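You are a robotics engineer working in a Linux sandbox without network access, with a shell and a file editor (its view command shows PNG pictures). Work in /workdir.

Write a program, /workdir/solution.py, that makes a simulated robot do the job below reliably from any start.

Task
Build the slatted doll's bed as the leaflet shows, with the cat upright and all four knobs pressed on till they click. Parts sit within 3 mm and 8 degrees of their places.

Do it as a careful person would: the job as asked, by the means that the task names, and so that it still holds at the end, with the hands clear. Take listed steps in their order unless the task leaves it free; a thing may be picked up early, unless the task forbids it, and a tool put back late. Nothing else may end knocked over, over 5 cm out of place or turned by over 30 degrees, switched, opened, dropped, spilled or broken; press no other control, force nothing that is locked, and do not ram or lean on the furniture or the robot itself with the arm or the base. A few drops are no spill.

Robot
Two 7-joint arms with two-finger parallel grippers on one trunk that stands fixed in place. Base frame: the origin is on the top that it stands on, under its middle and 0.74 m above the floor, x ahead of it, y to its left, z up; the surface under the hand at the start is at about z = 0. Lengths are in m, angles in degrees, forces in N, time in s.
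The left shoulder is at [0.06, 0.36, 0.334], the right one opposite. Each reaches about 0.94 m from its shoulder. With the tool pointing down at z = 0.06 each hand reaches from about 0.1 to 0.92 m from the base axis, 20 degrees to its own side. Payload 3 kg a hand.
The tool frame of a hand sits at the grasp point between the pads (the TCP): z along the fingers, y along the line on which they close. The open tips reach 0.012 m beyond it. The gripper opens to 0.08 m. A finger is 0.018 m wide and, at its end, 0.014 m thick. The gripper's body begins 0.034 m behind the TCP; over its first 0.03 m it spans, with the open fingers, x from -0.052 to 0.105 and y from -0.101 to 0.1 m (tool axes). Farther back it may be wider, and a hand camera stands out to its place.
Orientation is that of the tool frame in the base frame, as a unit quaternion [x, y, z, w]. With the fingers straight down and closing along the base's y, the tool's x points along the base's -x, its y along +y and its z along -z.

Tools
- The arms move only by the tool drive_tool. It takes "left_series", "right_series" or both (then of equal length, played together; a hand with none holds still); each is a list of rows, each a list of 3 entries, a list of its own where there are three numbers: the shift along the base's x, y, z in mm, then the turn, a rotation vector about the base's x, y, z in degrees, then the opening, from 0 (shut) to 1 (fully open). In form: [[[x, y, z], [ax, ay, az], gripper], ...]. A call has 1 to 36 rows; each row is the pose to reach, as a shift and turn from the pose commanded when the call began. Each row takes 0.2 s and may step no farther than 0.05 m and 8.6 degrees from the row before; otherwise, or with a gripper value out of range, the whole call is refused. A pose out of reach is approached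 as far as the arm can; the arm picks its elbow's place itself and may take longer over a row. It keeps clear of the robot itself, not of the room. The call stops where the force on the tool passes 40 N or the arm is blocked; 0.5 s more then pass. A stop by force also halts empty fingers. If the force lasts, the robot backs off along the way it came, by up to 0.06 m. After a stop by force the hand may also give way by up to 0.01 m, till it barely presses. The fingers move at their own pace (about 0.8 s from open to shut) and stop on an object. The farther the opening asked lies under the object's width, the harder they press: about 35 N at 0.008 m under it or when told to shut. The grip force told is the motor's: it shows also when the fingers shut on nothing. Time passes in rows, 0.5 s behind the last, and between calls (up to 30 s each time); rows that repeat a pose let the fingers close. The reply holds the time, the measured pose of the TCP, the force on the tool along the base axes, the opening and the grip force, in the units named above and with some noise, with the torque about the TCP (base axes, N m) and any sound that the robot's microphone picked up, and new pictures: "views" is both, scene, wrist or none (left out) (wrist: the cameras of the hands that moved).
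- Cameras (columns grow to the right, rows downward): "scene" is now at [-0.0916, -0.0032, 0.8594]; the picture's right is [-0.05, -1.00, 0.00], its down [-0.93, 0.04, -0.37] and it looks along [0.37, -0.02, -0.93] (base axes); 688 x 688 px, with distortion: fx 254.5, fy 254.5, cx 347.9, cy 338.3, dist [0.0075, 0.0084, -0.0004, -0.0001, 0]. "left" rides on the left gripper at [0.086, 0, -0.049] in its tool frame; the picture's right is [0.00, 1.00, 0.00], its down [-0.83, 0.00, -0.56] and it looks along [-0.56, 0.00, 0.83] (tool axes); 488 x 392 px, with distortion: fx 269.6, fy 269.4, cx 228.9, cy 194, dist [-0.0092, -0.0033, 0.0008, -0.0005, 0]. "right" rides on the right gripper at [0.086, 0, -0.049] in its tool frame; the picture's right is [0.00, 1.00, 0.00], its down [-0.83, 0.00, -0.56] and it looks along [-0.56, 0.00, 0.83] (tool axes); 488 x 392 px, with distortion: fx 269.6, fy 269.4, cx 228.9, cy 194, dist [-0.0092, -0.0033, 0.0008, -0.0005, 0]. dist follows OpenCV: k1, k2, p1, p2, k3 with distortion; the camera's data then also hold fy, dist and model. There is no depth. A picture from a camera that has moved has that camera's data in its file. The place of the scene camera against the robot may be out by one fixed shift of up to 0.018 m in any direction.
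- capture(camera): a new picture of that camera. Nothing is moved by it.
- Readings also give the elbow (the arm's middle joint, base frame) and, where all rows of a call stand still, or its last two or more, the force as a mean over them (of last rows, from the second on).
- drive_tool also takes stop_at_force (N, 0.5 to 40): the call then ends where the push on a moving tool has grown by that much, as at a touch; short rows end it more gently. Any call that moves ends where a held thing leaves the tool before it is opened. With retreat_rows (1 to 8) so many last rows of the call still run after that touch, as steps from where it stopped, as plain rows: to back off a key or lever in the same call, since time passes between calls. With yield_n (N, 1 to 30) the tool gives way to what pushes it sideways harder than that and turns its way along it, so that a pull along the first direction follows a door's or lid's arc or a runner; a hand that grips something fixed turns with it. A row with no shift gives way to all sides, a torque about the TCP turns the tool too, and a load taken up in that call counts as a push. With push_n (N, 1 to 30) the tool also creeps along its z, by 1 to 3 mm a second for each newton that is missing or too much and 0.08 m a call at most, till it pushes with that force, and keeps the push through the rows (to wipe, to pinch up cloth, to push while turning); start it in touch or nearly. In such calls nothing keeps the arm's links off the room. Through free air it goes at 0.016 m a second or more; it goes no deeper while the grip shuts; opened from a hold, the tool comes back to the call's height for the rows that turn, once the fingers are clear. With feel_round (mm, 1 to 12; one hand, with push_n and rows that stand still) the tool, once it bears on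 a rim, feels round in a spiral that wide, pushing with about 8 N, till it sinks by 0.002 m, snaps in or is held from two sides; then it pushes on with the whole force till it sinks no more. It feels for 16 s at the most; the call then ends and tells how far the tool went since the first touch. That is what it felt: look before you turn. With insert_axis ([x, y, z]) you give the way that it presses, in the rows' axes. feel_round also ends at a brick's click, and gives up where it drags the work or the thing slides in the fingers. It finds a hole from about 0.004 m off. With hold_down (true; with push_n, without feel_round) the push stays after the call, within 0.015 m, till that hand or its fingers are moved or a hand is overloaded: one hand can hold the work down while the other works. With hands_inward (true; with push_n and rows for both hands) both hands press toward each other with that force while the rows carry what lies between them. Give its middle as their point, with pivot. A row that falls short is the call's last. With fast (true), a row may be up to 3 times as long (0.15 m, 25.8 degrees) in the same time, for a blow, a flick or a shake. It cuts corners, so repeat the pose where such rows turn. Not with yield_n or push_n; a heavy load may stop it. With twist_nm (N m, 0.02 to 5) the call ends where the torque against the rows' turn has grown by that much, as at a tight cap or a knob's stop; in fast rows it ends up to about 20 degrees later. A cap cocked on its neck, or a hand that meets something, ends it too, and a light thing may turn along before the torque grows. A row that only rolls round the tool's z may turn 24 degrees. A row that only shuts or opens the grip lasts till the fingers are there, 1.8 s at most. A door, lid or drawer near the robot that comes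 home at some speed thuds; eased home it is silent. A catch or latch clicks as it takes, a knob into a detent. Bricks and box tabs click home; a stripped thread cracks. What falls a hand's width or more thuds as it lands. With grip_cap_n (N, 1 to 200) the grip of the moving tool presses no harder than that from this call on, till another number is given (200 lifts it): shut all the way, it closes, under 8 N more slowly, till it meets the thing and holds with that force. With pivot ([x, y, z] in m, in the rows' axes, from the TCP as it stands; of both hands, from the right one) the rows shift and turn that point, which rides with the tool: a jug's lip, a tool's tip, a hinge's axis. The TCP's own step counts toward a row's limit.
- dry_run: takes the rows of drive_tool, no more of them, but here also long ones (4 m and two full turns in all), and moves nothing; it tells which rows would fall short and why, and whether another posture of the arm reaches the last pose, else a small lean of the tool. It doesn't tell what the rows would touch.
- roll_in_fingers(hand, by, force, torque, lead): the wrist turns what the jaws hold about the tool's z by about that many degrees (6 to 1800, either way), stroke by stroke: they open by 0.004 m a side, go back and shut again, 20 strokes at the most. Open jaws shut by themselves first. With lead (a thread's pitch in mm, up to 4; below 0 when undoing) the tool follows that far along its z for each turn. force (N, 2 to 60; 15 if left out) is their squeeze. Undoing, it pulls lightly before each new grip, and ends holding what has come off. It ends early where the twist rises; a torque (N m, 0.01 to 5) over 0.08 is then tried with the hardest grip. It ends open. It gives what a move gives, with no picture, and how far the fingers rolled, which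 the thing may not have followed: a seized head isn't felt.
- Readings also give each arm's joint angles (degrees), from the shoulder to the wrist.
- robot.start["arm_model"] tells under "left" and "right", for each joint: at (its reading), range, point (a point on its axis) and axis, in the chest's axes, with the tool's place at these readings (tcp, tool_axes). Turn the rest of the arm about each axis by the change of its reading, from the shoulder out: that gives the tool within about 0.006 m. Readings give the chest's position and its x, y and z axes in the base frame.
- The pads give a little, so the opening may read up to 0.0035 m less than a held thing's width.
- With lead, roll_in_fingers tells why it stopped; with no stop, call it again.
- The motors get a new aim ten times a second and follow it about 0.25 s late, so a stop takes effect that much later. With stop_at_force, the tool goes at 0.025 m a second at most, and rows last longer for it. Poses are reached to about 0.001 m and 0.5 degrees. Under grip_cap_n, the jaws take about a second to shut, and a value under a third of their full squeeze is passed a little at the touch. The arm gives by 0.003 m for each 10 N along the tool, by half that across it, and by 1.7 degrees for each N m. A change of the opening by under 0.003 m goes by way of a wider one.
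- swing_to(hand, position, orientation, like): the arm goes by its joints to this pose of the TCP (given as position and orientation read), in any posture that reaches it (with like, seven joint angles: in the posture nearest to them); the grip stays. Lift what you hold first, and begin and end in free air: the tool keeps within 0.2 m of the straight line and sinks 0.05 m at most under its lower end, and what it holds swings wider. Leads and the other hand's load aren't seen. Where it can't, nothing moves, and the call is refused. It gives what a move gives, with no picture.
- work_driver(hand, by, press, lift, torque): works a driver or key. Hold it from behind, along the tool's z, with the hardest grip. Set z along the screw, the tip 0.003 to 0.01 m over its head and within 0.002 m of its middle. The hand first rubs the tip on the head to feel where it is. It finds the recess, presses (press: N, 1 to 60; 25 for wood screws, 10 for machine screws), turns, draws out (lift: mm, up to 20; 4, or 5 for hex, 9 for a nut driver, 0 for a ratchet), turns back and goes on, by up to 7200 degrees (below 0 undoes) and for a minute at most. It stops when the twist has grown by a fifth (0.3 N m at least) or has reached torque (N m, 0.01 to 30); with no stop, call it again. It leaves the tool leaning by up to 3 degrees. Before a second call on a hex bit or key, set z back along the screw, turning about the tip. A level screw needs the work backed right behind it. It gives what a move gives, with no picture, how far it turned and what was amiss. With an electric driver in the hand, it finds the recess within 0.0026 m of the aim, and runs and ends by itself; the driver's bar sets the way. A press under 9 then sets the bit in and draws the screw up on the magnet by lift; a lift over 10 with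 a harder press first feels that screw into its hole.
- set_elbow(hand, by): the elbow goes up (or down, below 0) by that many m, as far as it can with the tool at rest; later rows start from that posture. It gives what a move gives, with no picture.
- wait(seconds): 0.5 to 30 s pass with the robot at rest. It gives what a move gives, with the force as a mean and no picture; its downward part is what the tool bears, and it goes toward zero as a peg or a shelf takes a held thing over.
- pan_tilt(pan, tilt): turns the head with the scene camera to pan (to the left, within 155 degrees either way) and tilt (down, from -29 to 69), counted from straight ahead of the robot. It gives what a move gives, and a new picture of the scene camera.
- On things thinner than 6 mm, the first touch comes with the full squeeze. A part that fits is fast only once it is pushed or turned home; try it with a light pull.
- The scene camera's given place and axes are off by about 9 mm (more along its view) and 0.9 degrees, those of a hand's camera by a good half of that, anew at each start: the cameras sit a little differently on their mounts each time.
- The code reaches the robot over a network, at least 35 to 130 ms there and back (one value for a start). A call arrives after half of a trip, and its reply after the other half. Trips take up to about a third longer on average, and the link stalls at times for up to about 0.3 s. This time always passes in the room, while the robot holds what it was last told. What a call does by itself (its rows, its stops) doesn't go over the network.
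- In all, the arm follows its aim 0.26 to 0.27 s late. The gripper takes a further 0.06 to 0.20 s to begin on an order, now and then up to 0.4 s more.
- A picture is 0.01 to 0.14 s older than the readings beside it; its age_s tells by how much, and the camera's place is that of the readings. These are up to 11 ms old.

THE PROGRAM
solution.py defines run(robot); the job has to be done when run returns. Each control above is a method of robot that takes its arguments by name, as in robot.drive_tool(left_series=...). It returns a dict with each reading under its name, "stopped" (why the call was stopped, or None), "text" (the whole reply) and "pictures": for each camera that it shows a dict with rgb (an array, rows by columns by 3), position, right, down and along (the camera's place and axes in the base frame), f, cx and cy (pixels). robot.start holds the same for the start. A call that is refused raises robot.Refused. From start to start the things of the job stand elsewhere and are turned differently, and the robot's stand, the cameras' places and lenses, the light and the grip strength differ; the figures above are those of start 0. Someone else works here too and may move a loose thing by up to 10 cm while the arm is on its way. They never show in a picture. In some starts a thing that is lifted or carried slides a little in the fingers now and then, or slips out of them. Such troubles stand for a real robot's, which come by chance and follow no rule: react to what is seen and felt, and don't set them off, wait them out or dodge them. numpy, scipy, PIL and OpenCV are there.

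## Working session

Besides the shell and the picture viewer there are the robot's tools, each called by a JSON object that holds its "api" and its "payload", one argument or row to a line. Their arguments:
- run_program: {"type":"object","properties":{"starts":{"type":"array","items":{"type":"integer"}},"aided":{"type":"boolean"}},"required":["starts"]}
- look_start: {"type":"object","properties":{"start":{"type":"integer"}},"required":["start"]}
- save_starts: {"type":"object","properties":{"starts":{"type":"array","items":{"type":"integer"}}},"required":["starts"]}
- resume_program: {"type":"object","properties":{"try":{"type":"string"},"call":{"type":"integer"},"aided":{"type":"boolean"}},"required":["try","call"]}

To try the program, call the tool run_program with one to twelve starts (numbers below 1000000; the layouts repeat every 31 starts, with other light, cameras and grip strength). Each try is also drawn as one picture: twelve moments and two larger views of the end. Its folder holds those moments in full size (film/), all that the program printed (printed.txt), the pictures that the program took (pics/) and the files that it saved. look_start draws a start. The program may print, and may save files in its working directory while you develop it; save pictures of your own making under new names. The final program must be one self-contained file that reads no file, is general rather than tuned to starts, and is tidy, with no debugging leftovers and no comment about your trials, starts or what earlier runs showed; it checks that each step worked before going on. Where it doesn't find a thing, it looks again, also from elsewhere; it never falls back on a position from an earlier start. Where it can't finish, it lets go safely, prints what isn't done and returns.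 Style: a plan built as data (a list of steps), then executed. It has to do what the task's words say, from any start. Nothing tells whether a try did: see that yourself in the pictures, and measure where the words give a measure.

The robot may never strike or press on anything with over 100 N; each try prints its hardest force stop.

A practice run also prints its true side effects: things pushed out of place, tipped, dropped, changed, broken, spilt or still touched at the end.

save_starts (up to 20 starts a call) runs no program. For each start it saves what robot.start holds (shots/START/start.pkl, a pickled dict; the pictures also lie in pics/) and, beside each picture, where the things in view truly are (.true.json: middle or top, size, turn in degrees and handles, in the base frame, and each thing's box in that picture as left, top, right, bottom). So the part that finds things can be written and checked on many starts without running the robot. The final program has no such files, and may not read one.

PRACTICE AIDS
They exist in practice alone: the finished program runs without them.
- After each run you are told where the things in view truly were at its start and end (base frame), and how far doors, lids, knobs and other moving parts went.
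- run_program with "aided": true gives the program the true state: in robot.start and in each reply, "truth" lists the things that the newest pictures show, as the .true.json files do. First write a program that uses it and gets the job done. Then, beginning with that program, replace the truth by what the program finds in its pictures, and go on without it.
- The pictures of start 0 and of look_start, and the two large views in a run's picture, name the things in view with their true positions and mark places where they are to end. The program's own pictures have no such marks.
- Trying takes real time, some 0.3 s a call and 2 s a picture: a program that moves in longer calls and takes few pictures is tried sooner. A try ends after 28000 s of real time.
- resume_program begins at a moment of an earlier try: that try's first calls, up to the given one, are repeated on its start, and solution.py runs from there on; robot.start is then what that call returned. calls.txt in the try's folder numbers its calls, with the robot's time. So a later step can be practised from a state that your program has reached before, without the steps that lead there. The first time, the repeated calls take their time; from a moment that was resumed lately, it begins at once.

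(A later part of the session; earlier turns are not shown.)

```bash
cd /workdir && cat src/n_build.py src/z_plan.py
```

```text
# ---------------------------------------------------------------- taking parts up and building them in

DOWNWARD = np.array([0.0, 0.0, -1.0])
HEAVIEST_PART = 2.2
MOST_MOVES, MOST_FAILURES = 36, 12


class Joint:
    """How a part goes into its place, by heights above it (given in mm): at which it can first touch, under which it
    is safe to let go, and under which there is no need to feel for the way in. The slack is how far it may have slid
    down in the fingers. Where it stops short on the parts under it, it is lowered again by each of the asides."""

    def __init__(self, depth, safe, sure, slack=8, asides=(), clicks=False):
        self.depth, self.safe, self.sure, self.slack = depth * MM, safe * MM, sure * MM, slack * MM
        self.asides, self.clicks = np.multiply(asides, MM), clicks


SOCKET = Joint(12, 7, 4, slack=24)


def squared(at, grip):
    """A part's pose in the tool's axes after the pads have centred it and turned it square to them."""
    closing = at[:3, :3] @ grip[:3, 1]
    pad = apply(at @ grip, PAD_MIDDLE)
    square = Rotation.align_vectors([(0, 1, 0)], [closing])[0].as_matrix()
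    return shift(pad[0], 0, pad[2]) @ pose(axes=square) @ shift(*-pad) @ at


class Builder(Mover):
    """Carries out the moves that the router plans."""

    def __init__(self, robot):
        super().__init__(robot)
        self.banned, self.active = {hand: [] for hand in HANDS}, HANDS[0]
        self.alarms, self.to_press = [], []

    def router(self):
        return Router(self.bench, self.banned)

    @contextlib.contextmanager
    def trying(self, stance):
        """A stance that the arm doesn't get to is not planned again."""
        self.active = self.active if self.held[self.active] else stance.hand
        try:
            yield
        except (Unreached, Bumped):
            self.banned[stance.hand].append(stance.tool)
            raise

    def go_above(self, stance):
        self.park(OTHER[stance.hand])
        self.travel(stance.hand, stance.above, shift(z=stance.rise) @ stance.tool)

    def locate(self, view, part, is_doubted=False):
        """Fixes a part's pose from one picture, and tells whether that shows it well enough. Where the part was
        missed once and found again, a poor picture raises no second alarm."""
        blockers = self.bench.known(part)
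        at, score = part.followed([view], blockers, 0.005)
        painted, shown = paint_share([view], part.kind, at, blockers)
        note(" seen %.2f p%.2f s%.1f" % (score, painted, shown), (at - part.at)[:2, 3].round(4) / MM, end="")  #DEV
        is_new = all(np.linalg.norm(part.middle - spot) > 0.004 for spot in self.alarms)
        if score < 0.33 and shown > 0.35 and (painted < 0.5 or score < 0.2 or is_doubted) and is_new:
            self.alarms.append(part.middle)
            self.bench.miss(part)
            raise Misplaced(f"a {part.kind.name} is not where it was", part.middle)
        part.at = at if score > 0.36 else part.at
        return score > 0.36

    def aim_at(self, part, stance):
        """Looks at a part from the side and from above, and gives the tool's pose for gripping it."""
        hand, closing = stance.hand, stance.tool[:3, 1]
        across, hold = unit(np.cross(closing, UP)), inverse(part.at) @ stance.tool
        azimuth = np.degrees(np.arctan2(closing[1], closing[0]))
        side = self.look(hand, part.middle, 0.11 + 0.7 * part.kind.shape.radius, (azimuth, azimuth + 180), 30.0)
        is_sided = side and self.locate(side, part)
        from_side = part.at
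        self.go_above(stance)
        self.locate(self.rig.view(hand), part, is_doubted=not is_sided)
        if is_sided:
            part.at = shift(*across * (across @ (from_side - part.at)[:3, 3])) @ part.at
        return part.at @ hold

    def back_off(self, stance, level):
        """Opens the jaws, and draws the hand up from the level at which it grips."""
        rig, hand = self.rig, stance.hand
        rig.set_jaws(hand, stance.opening)
        rig.slide(hand, (0, 0, level + stance.rise - rig.tool(hand)[2, 3]))

    def grip(self, part, stance, slack=0.0):
        """Goes down to a part, loose or built in, and shuts the jaws on it; they may close by a slack more than
        its width lets expect. Gives the level of the tool."""
        rig, bench, hand = self.rig, self.bench, stance.hand
        if not 0 <= rig.jaws[hand] - stance.opening < 0.001:
            rig.set_jaws(hand, stance.opening)
        if part in bench.built:
            hold = inverse(bench.frame.at) @ stance.tool
            self.go_above(stance)
            self.sight(stance)
            tool = bench.frame.at @ hold
        else:
            tool = self.aim_at(part, stance)
        rig.place_tool(hand, shift(*stance.rise * part.way_up) @ tool)
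        stopped = rig.slide(hand, tool[:3, 3] - rig.tool(hand)[:3, 3], 0.005, stop_at_force=8)
        if apart(rig.tool(hand), tool)[0] > 0.003:
            self.banned[hand].append(tool)
            self.back_off(stance, tool[2, 3])
            raise Misplaced(f"the hand did not get down to a {part.kind.name} ({stopped})", tool[:3, 3])
        rig.set_jaws(hand, 0)
        note(" w%.1f" % ((rig.width(hand) - stance.width) / MM), stopped or "", end="")  #DEV
        if not -0.0036 - slack < rig.width(hand) - stance.width < stance.excess + 0.002:
            self.back_off(stance, tool[2, 3])
            raise Misplaced(f"the fingers did not close on a {part.kind.name}", tool[:3, 3])
        return tool[2, 3]

    def take(self, move):
        """Grips a loose part and lifts it, but puts it back if something heavier comes along."""
        rig, part, stance, is_rough = self.rig, move.part, move.source, move.target is None
        hand, alike = stance.hand, inverse(part.at) @ stance.at
        level = self.grip(part, stance, is_rough * stance.width / 2)
        held = Thing(part.kind, squared(inverse(rig.tool(hand)) @ part.at @ alike, stance.grip))
        held.origin, held.is_askew = part, is_rough or rig.width(hand) > stance.width + 0.0005
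        self.bench.loose.remove(part)
        self.held[hand], rig.holding[hand] = held, rig.width(hand)
        self.draw_out(hand)
        rig.rows(hand, np.outer(np.minimum(np.arange(1, 11), 6), 0.0026 * part.way_up))
        note(" Fz", rig.force(hand)[2], end="")  #DEV
        if rig.force(hand)[2] < -HEAVIEST_PART:
            rig.slide(hand, (level - rig.tool(hand)[2, 3]) * part.way_up, 0.002, stop_at_force=8)
            self.held[hand] = None
            self.bench.loose.append(part)
            self.back_off(stance, level)
            raise Misplaced(f"a {part.kind.name} is stuck in something", part.middle)
        rig.slide(hand, (0, 0, level + stance.rise - rig.tool(hand)[2, 3]))
        if self.has_swung(hand, rig.view(hand)):
            held.is_askew = True

    def draw_out(self, hand):
        """Slides the held part, just off the table, out from under an arm's base where that overhangs it."""
        tool, load, steps = self.rig.tool(hand), self.load(hand), np.arange(0, 0.061, 0.005)
        if gaps(load.moved(shift(z=0.08) @ tool), BULGES).min() < 0.004:
            offsets = np.array([apply(turn("z", angle), (step, 0, 0.004)) for angle in range(0, 360, 20) for step in steps])
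            tools = np.array([shift(*offset) @ tool for offset in offsets])
            room = np.minimum(*self.arm(hand).hand_room(tools)).reshape(-1, len(steps))
            is_free = np.minimum.accumulate(room, 1) > min(room[0, 0], 0.004) - 0.001
            above = room_at(shift(z=0.08) @ tools, load, BULGES).reshape(room.shape)
            offset = offsets[np.where(is_free, np.minimum(above, 0.008) - steps / 20, -1).argmax()]
            note(" out", (offset / MM).round(), "%.0f" % (above[0, 0] / MM), end="")  #DEV
            self.rig.rows(hand, [offset * (share, share, 1) for share in (0, 0.25, 0.5, 0.75, 1, 1)], stop_at_force=8)

    def has_swung(self, hand, view):
        """Whether the hand's own camera shows that a held lath has swung round between the pads; if so, its pose
        in the hand is put right. Such a lath would feel as if it were in its seat."""
        held, angles = self.held[hand], np.arange(-80, 81, 4)
        if held.kind is not LATH:
            return False
        poses = [shift(*PAD_MIDDLE) @ turn("y", angle) @ shift(*-PAD_MIDDLE) @ held.at for angle in angles]
        plane = view.tool @ shift(*PAD_MIDDLE) @ turn("x", 90)
        scores = np.array([search([view], LATH.shape, view.tool @ at, Boxes(), 0.0015, step=0.00075, doubt=20,
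                                  plane=plane)[1] for at in poses])
        note(" swing %d %.2f/%.2f" % (angles[scores.argmax()], scores.max(), scores[np.abs(angles) < 8].max()), end="")  #DEV
        if scores.max() < max(0.15, 1.3 * scores[np.abs(angles) < 8].max()):
            return False
        held.at = poses[scores.argmax()]
        return True

    def hand_over(self, giving, taking):
        """Passes the held part to the other hand, in free air."""
        rig, giver, taker = self.rig, giving.hand, taking.hand
        self.park(taker)
        rig.set_jaws(taker, taking.opening)
        with self.trying(giving):
            self.travel(giver, giving.above, giving.tool @ shift(z=-giving.rise))
            rig.slide(giver, giving.rise * giving.tool[:3, 2])
        at = rig.tool(giver) @ self.held[giver].at @ inverse(giving.at) @ taking.at
        tool = at @ taking.grip
        with self.trying(taking):
            self.travel(taker, taking.above, tool @ shift(z=-taking.rise))
        rig.slide(taker, tool[:3, 3] - rig.tool(taker)[:3, 3], 0.005, stop_at_force=5)
        if apart(rig.tool(taker), tool)[0] < 0.003:
            rig.set_jaws(taker, 0)
        note(" pass", ((rig.tool(taker) - tool)[:3, 3] / MM).round(1), "w%.1f" % ((rig.width(taker) - taking.width) / MM), rig.force(taker), end="")  #DEV
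        is_taken = -0.0036 < rig.width(taker) - taking.width < 0.002
        leaving = giving if is_taken else taking
        if is_taken:
            held, self.held[giver] = self.held[giver], None
            held.at = squared(inverse(rig.tool(taker)) @ at, taking.grip)
            self.held[taker], rig.holding[taker], self.active = held, rig.width(taker), taker
        rig.set_jaws(leaving.hand, leaving.opening)
        rig.slide(leaving.hand, -leaving.rise * leaving.tool[:3, 2])
        if not is_taken:
            self.held[giver].is_askew = True
            raise Trouble(f"the {taker} hand did not get hold of a {self.held[giver].kind.name}")

    def drag(self, move):
        """Slides a thing over the table, and looks where it has got to."""
        rig, stance, hand = self.rig, move.stance, move.stance.hand
        if move.handle is move.thing:
            stance.opening = 0.0
            rig.set_jaws(hand, 0)
            tool = self.aim_at(move.thing, stance)
            rig.place_tool(hand, shift(z=0.012) @ tool)
            rig.slide(hand, DOWNWARD * 0.016, 0.001, stop_at_force=2)
            note(" press", ((rig.tool(hand) - tool)[:3, 3] / MM).round(1), end="")  #DEV
            level, options = tool[2, 3], dict(push_n=3, insert_axis=DOWNWARD.tolist())
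        else:
            level, options = self.grip(move.handle, stance), dict(stop_at_force=15)
        start = rig.tool(hand)
        rig.slide(hand, move.offset, 0.003, **options)
        offset = (rig.tool(hand) - start)[:3, 3] * [1, 1, 0]
        note(" slid", (offset / MM).round(1), rig.force(hand), rig.reading['stopped'], end="")  #DEV
        self.back_off(stance, level)
        self.bench = self.bench.slid(move.thing, offset)
        self.review(hand, move.thing.middle + offset)

    def sight(self, stance):
        """Measures the frame from where the hand hovers over it, or else from farther off. Gives the first picture."""
        hand, frame, view = stance.hand, self.bench.frame, self.rig.view(stance.hand)
        if not self.bench.measure_frame(view, self.load(hand).moved(view.tool)):
            other = self.look(hand, apply(frame.at, (0, 0, FRAME_TOP * MM)), 0.22, (0, 90, 180, 270), 20.0)
            if not (other and self.bench.measure_frame(other)):
                raise Misplaced("the frame is not where it was", frame.middle)
            self.go_above(stance)
        return view

    def press(self, hand, forces):
        """Presses down, ever harder, till a knob clicks."""
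        for force in forces:
            if not self.rig.has_clicked():
                self.rig.slide(hand, DOWNWARD * 0.008, 0.001, stop_at_force=force)
                note(" press", force, (self.rig.tool(hand)[:3, 3] / MM).round(1), end="")  #DEV

    def lower(self, hand, goal, joint):
        """Lowers the held part into a joint, feeling for the way in where it lands beside it. Tells whether it
        went in; if not, it is lifted again. Its height reads too high if it has slid in the fingers."""
        rig, held = self.rig, self.held[hand]

        def height():
            return 0.0 if rig.has_clicked() else (rig.tool(hand) @ held.at)[2, 3] - goal[2, 3]

        def descend(above, aside=0.0):
            rig.place_tool(hand, shift(z=above) @ goal @ shift(x=aside) @ inverse(held.at))
            rig.slide(hand, DOWNWARD * (above + 0.006), 0.001, stop_at_force=4)
            note(" >", ((rig.tool(hand) @ held.at - goal)[:3, 3] / MM).round(1), end="")  #DEV

        self.heed_pops()
        descend(joint.depth + joint.slack)
        safe = max(joint.safe, height() - 0.8 * joint.depth)
        for reach, limit in ((3, joint.sure), (5, safe)):
            if height() > limit:
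                t = rig.reading["t"]  #DEV
                rig.rows(hand, np.zeros((3, 3)), push_n=4, feel_round=reach, insert_axis=DOWNWARD.tolist())
                note(" feel", round(rig.reading["t"] - t), ((rig.tool(hand) @ held.at - goal)[:3, 3] / MM).round(1), end="")  #DEV
        for aside in joint.asides:
            if 0.004 < height() < safe:
                descend(height() + 0.005, aside)
        if joint.clicks and height() < safe:
            self.press(hand, (8, 14))
        note("", rig.sounds or "", end="")  #DEV
        if -0.005 < height() < safe:
            return True
        rig.slide(hand, (0, 0, max(joint.depth + HOVER - height(), HOVER)), 0.004)
        return False

    def insert(self, stance, step, turned):
        """Lowers the held part into its seat, in two tries at the most."""
        hand = stance.hand
        for _ in range(2):
            if self.has_swung(hand, self.sight(stance)):
                break
            if self.lower(hand, self.bench.frame.at @ turned, step.joint):
                return
        self.held[hand].is_askew = True
        raise Trouble(f"a {step.kind.name} would not go in")

    def heed_pops(self):
        """A pop tells that some knob has come off its click: all that are on are then to be pressed again."""
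        if "pop" in self.rig.sounds:
            self.to_press = [part for part in self.bench.built if part.kind in (BALL, CAP)]
        self.rig.sounds.clear()

    def press_anew(self, knob, stance, forces):
        """Grips a knob that sits on its dowel, and presses it. Tells whether it clicked."""
        level = self.grip(knob, stance)
        self.press(stance.hand, forces)
        self.back_off(stance, level)
        return self.rig.has_clicked()

    def let_go(self, stance, at):
        """Opens the jaws on a part that rests at a pose, and draws the hand up clear of it."""
        rig, hand = self.rig, stance.hand
        top = apply(at, self.held[hand].kind.shape.corners)[:, 2].max()
        self.held[hand] = None
        rig.set_jaws(hand, stance.opening)
        rig.slide(hand, (0, 0, max(0.02, top + 0.032 - rig.tool(hand)[2, 3])))

    def set_down(self, move):
        """Puts the held part back into the holder, or lowers it till it touches the table."""
        rig, stance, hand = self.rig, move.target, move.target.hand
        held = self.held[hand]
        self.go_above(stance)
        if not move.place.in_holder:
            rig.slide(hand, DOWNWARD * (stance.rise - 0.012), stop_at_force=8)
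            rig.slide(hand, DOWNWARD * 0.018, 0.001, stop_at_force=3)
            note(" down", ((rig.tool(hand) @ held.at - stance.at)[:3, 3] / MM).round(1), end="")  #DEV
        elif not self.lower(hand, stance.at, SOCKET):
            held.origin.in_holder = False
            raise Trouble(f"a {held.kind.name} would not go back into the holder")
        self.let_go(stance, stance.at)
        self.bench.loose.append(move.place)
        if held.is_askew:
            self.review(hand, move.place.middle)
            self.inspect(hand, self.bench.frame.middle, 0.26)

    def deliver(self, move, step):
        """Takes the held part to where a move ends. A knob that doesn't click counts as loose till it does."""
        bench, stance = self.bench, move.target
        if move.seat is None:
            return self.set_down(move)
        turned = inverse(bench.frame.at) @ stance.at
        self.go_above(stance)
        self.insert(stance, step, turned)
        self.let_go(stance, bench.frame.at @ turned)
        if step.joint.clicks and not self.rig.has_clicked():
            self.heed_pops()
            bench.loose.append(Thing(step.kind, stance.at))
            if not self.press_anew(bench.loose[-1], stance, (8, 14)):
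                raise Trouble(f"a {step.kind.name} has not clicked on")
            bench.loose.pop()
        self.heed_pops()
        bench.built.append(Thing(step.kind, move.seat))
        if not step.joint.clicks:
            self.check(step)

    def choose(self, steps):
        """The next move for the first of the steps that are left."""
        router, step, held = self.router(), steps[0], self.held[self.active]
        parts = self.bench.parts(step.kind)
        if held:
            is_wanted = held.kind is step.kind and not held.is_askew
            move = router.onward(self.active, held, self.rig.width(self.active), step if is_wanted else None)
        elif parts:
            move = router.rescue(steps) or router.next_move(step)
        else:
            raise Misplaced(f"a {step.kind.name} is nowhere to be seen", self.bench.frame.middle)
        if move is None:
            self.banned = {hand: [] for hand in HANDS}
            if held:
                raise Trouble(f"there is no place to put a {held.kind.name} down")
            raise Misplaced(f"no hand can bring a {step.kind.name} to its seat", (parts + [self.bench.frame])[0].middle)
        return move

    def advance(self, steps):
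        """Makes one move for the first of the steps that are left."""
        if self.to_press and not self.held[self.active]:
            stance = self.router().hold_on(self.to_press[0])
            if not stance:
                raise Trouble("no hand can press a knob again")
            note("\nPRESS", stance.hand[0], round(self.rig.reading["t"]), end="")  #DEV
            with self.trying(stance):
                self.press_anew(self.to_press[0], stance, (8,))
            note("", self.rig.sounds, end="")  #DEV
            self.to_press.pop(0)
            return self.heed_pops()
        move = self.choose(steps)
        if isinstance(move, Drag):
            note("\nDRAG", move.thing.kind.name, (move.offset / MM).round(), move.handle.kind.name, move.stance.hand[0], round(self.rig.reading["t"]), "c%.1f" % move.cost, end="")  #DEV
            with self.trying(move.stance):
                return self.drag(move)
        note("\n" + move.part.kind.name, "pluck" if move.target is None else "rest" if move.seat is None else (move.seat[:2, 3] / MM).round(), *["OVER"] * bool(move.meeting), (move.target or move.source).hand[0], round(self.rig.reading["t"]), "c%.1f" % move.cost, end="")  #DEV
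        if move.source:
            with self.trying(move.source):
                self.take(move)
        if move.target and not (move.seat is not None and self.held[self.active].is_askew):
            if move.meeting:
                self.hand_over(*move.meeting)
            with self.trying(move.target):
                self.deliver(move, steps[0])

    def check(self, step):
        """Looks whether a step's parts sit in their seats. One that doesn't counts as loose again, or as lacking."""
        bench, views = self.bench, []
        doubtful = [part for part in bench.built if part.kind is step.kind]
        for aside in (0, 50, -50):
            sides = [(yaw_of(bench.frame.at) + aside, yaw_of(bench.frame.at) + aside + 180)]
            middles = [apply(bench.frame.at, part.middle) for part in doubtful]
            for view in self.look_round(self.active, np.mean(middles, 0), 0.2, sides, 45.0) if doubtful else ():
                note("\n CHECK", end="")  #DEV
                bench.measure_frame(view)
                fits = [bench.fit_at_seat([view], part, SEATED_SPREAD) for part in doubtful]
                doubtful = [part for part, (_, score, off) in zip(doubtful, fits) if score < 0.5 or off > LEVEL_TOLERANCE]
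                views.append(view)
        for part in doubtful if len(views) > 1 else ():
            at, score, off = bench.fit_at_seat(views, part, FREE_SPREAD)
            painted, shown = paint_share(views, part.kind, bench.frame.at @ part.at, bench.known(part))
            note(" ALL painted %.2f" % painted, end="")  #DEV
            if score > LIKELY and off > LEVEL_TOLERANCE:
                bench.built.remove(part)
                bench.loose.append(Thing(part.kind, at))
            elif score <= LIKELY and painted < 0.5 < shown:
                bench.built.remove(part)
        if step.kind is PANEL and bench.built[-1].kind is PANEL:
            part, at = bench.built[-1], bench.frame.at @ bench.built[-1].at
            note(" ears %.2f" % ears_on_top(views, at, bench.known(part)), end="")  #DEV
            if ears_on_top(views, at, bench.known(part)) < -0.2:
                bench.loose.append(Thing(PANEL, at @ PANEL.shape.upturned))
                doubtful = [bench.built.pop()]
        if any(part not in bench.built for part in doubtful):
            raise Misplaced(f"a {step.kind.name} is not in its seat", bench.frame.middle)

    def carry_out(self, steps):
        """Does the first of the steps that are left, trying again after whatever goes wrong on the way."""
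        failures, trouble = 0, None
        for _ in range(MOST_MOVES):
            try:
                self.recover(trouble)
                trouble = None
                if not (self.bench.open_seats(steps[0]) or self.to_press):
                    return
                self.advance(steps)
            except Trouble as caught:
                note("\n !", repr(caught), self.rig.reading["t"], self.rig.tool(self.active)[:3, 3].round(3))  #DEV
                trouble, failures = caught, failures + (5 if isinstance(caught, Bumped) else 1)
                if failures > MOST_FAILURES:
                    raise
        raise Trouble(f"no way was found to {steps[0].name}")

    def recover(self, trouble):
        """Finds out how things stand after a trouble, if there was one."""
        hand = self.active
        if isinstance(trouble, Dropped):
            self.held[hand] = None
            self.rig.set_jaws(hand, max(0.04, self.rig.jaws[hand]))
            self.review(hand, self.rig.tool(hand)[:3, 3])
        elif isinstance(trouble, Misplaced):
            self.review(hand, trouble.point)

    def stand_clear(self):
        """Puts down what is still held, and takes both hands away from the work."""
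        rig, hand = self.rig, self.active
        with contextlib.suppress(Trouble):
            move = self.held[hand] and self.router().onward(hand, self.held[hand], rig.width(hand), None)
            if move:
                self.set_down(move)
        with contextlib.suppress(Trouble):
            if rig.holding[hand]:
                rig.slide(hand, DOWNWARD * rig.tool(hand)[2, 3], 0.004, stop_at_force=3)
                rig.set_jaws(hand, rig.width(hand) + 0.012)
                rig.slide(hand, (0, 0, 0.06))
        self.held[hand] = None
        for hand in (hand, OTHER[hand]):
            with contextlib.suppress(Trouble):
                self.park(hand)


# ---------------------------------------------------------------- the plan

class Step:
    """A step of the leaflet: parts of one kind, their seats in the frame's axes (given in mm), and how they go in."""

    def __init__(self, name, kind, xs, ys, z, joint):
        self.name, self.kind, self.joint = name, kind, joint
        self.seats = [shift(x * MM, y * MM, z * MM) for x in xs for y in ys]


HEAD, FOOT, MIDDLE, SIDES = [-POST_X], [POST_X], [0], [-POST_Y, POST_Y]
NOTCH = Joint(6, 12, 0.7)
MORTISE = Joint(15, 11, 6, slack=24)
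SLOT = Joint(16, 11, 6, slack=24)
GROOVE = Joint(16, 11, 3, slack=24)
OVER_DOWELS = Joint(26, 14, 8, asides=(0, 0.8, -0.8))
ON_DOWEL = Joint(10, 7.5, 6.5, clicks=True)
PLAN = [
    Step("lay the laths in the frame", LATH, LATH_XS, MIDDLE, 44, NOTCH),
    Step("stand the tall posts at the head", TALL_POST, HEAD, SIDES, 35, MORTISE),
    Step("stand the slats between them", SLAT, HEAD, SLAT_YS, 34, SLOT),
    Step("put the head rail on", HEAD_RAIL, HEAD, MIDDLE, 135, OVER_DOWELS),
    Step("stand the short posts at the foot", SHORT_POST, FOOT, SIDES, 35, MORTISE),
    Step("stand the cat panel between them", PANEL, FOOT, MIDDLE, 34, GROOVE),
    Step("put the foot rail on", FOOT_RAIL, FOOT, MIDDLE, 95, OVER_DOWELS),
    Step("press the ball knobs on at the head", BALL, HEAD, SIDES, 151.2, ON_DOWEL),
    Step("press the flat knobs on at the foot", CAP, FOOT, SIDES, 111.2, ON_DOWEL),
]


def run(robot):
    builder = Builder(robot)
    try:
        builder.survey()
        dump(builder)  #DEV
        for number in range(len(PLAN)):
            builder.carry_out(PLAN[number:])
    except Exception as trouble:
        note(__import__("traceback").format_exc())  #DEV
        print(f"Stopped: {trouble}.")
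    builder.stand_clear()
    left = [step.name for step in PLAN if builder.bench.open_seats(step)]
    left += ["press a knob on again"] * bool(builder.to_press)
    print("Not done: " + "; ".join(left) + "." if left else "The bed is built.")
```

```bash
cd /workdir && for d in runs/040_*; do echo "== $d snaps $(grep -o "snap" $d/log.txt | wc -l) pops $(grep -o "pop" $d/log.txt | wc -l)"; grep -E '^ ! |^DRAG|pluck|^PRESS' $d/log.txt | cut -c1-200; done
```

```text
== runs/040_start18910 snaps 4 pops 0
 ! Misplaced('the fingers did not close on a ball knob') 770.9 [ 0.485 -0.039  0.064]
== runs/040_start18911 snaps 4 pops 0
 ! Misplaced('a head rail is not in its seat') 555.6 [0.377 0.121 0.253]
== runs/040_start18912 snaps 4 pops 0
DRAG short post [14. 79.  0.] short post r 676 c17.2 seen 0.63 p0.77 s1.0 [ 0.  -0.2] seen 0.50 p0.64 s0.9 [0.4 0.5] press [-0.1 -0.2  0.2] slid [13.9 77.9 -0. ] [ 0.4 -0.7  3.1] None  leaning? panel 
== runs/040_start18913 snaps 4 pops 0
 ! Misplaced('a lath is not in its seat') 336.1 [0.346 0.274 0.159]
 ! Misplaced('a flat knob is not where it was') 936.7 [0.451 0.404 0.06 ]
== runs/040_start18917 snaps 4 pops 0
DRAG frame [  5. -30.   0.] lath r 576 c8.3 | frame 0.92 [-0.7  0.3] 0.06 w-1.4  slid [  5.1 -27.6  -0. ] [-0.6  4.3  2.2] None
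== runs/040_start18918 snaps 4 pops 0
 ! Misplaced('a lath is not where it was') 229.0 [ 0.325 -0.105  0.057]
short post pluck l 744 c12.1 seen 0.73 p0.88 s1.0 [-0.6 -0.6] seen 0.79 p0.59 s1.0 [0.7 0.5] w-7.1  Fz -0.1
 ! Trouble('a short post would not go in') 947.9 [0.188 0.058 0.119]
== runs/040_start18919 snaps 4 pops 0
DRAG holder [ -5. -30.   0.] slat r 124 c10.5 seen 0.61 p0.87 s0.9 [ 0.7 -4.1] seen 0.59 p0.86 s0.5 [1.5 3. ] w-0.6  slid [ -5.5 -27.5   0. ] [1.5 4.  0.4] None  leaning? slat 0.51 0.65 [-0.2 -0.2]
DRAG holder [20.  0.  0.] tall post r 177 c9.0 seen 0.80 p0.92 s1.0 [0.1 0. ] seen 0.65 p0.56 s1.0 [-0.3  0.2] w-0.7  slid [17.6 -0.2  0. ] [-3.6 -0.2  1.1] None  leaning? slat 0.60 0.66 [ 0.2 -0.7]
DRAG holder [15. 13.  0.] tall post r 214 c8.4 seen 0.77 p0.91 s1.0 [ 0.3 -0.1] seen 0.56 p0.83 s0.8 [-0.8 -0.5] w-0.8  slid [12.9 13.5  0. ] [-3.9 -3.9  1.9] None  leaning? slat 0.56 0.67 [-0.  -0.4]
== runs/040_start18920 snaps 4 pops 0
== runs/040_start18922 snaps 4 pops 0
DRAG lath [ -6. -10.   0.] lath l 249 c12.2 seen 0.63 p0.78 s1.0 [0.9 1.4] seen 0.71 p0.88 s1.0 [ 0.4 -0.5] press [ 0.   0.7 -0.6] slid [ -6.2 -10.9  -0. ] [-0.1  1.4  3.2] None
 ! Dropped('left') 333.3 [0.386 0.421 0.057]
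 ! Dropped('left') 384.2 [0.416 0.456 0.279]
DRAG lath [-23.  -9.   0.] lath l 405 c16.2 seen 0.70 p0.65 s1.0 [0.1 0.7] seen 0.65 p0.84 s1.0 [-1.4 -0.6] press [ 0.4  0.6 -0.9] slid [-23.6  -9.6   0. ] [0.1 0.6 2.9] None
DRAG frame [ 10. -59.   0.] lath l 526 c25.6 | frame 0.99 [-0.1 -0.8] 0.03 w-1.2  slid [ 10.2 -59.7  -0. ] [-1.3  1.1  4.4] None
 ! Unreached('there is no free way for the right arm') 627.0 [0.042 0.179 0.083]
DRAG lath [113. -41.   0.] lath r 627 c12.8 seen 0.90 p0.85 s1.0 [0.1 0. ] seen 0.55 p0.90 s0.8 [-2.7 -6.3] press [-0.3 -0.2 -1.3] slid [112.9 -40.3  -0. ] [-0.1 -0.2 -0.4] None  gone lath 0.11 [0.129
 ! Dropped('right') 1263.4 [0.266 0.335 0.211]
== runs/040_start18924 snaps 4 pops 0
 ! Dropped('left') 300.5 [ 0.255 -0.301  0.116]
 ! Dropped('left') 334.7 [ 0.274 -0.284  0.057]
 ! Dropped('right') 489.1 [0.285 0.067 0.232]
 ! Misplaced('a slat is not where it was') 656.5 [0.328 0.119 0.146]
DRAG frame [-10. -59.   0.] lath l 674 c35.7 | frame 0.93 [ 0.2 -0.2] 0.04 w-1.3  slid [ -8.4 -50.3  -0. ] [-0.8 -2.1  0. ] stopped in row 19 (left hand): the force on the tool changed by as much as w
 ! Misplaced('a ball knob is not where it was') 1038.2 [ 0.165 -0.074  0.073]
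PRESS l 1148 | frame 0.81 [-0.1  0.2] 0.03 w-2.3  press 8 [244.1   5.8 175.4] []
PRESS l 1161 | frame 0.76 [ 0.  -0.2] 0.08 w-2.4  press 8 [388.8   4.3 176.3] []
== runs/040_start18926 snaps 4 pops 0
== runs/040_start18927 snaps 4 pops 0
 ! Dropped('left') 199.5 [ 0.333 -0.075  0.085]
 ! Misplaced('a lath is not where it was') 360.0 [ 0.32  -0.092  0.105]
DRAG lath [-113.  -41.    0.] lath l 427 c18.0 seen 0.49 p0.86 s1.0 [-2.   0.6] seen 0.00 p0.00 s0.0 [0. 0.] press [-0.1 -0.2  0.8] slid [-112.6  -41.5   -0. ] [ 0.7 -0.4  2.3] None
```

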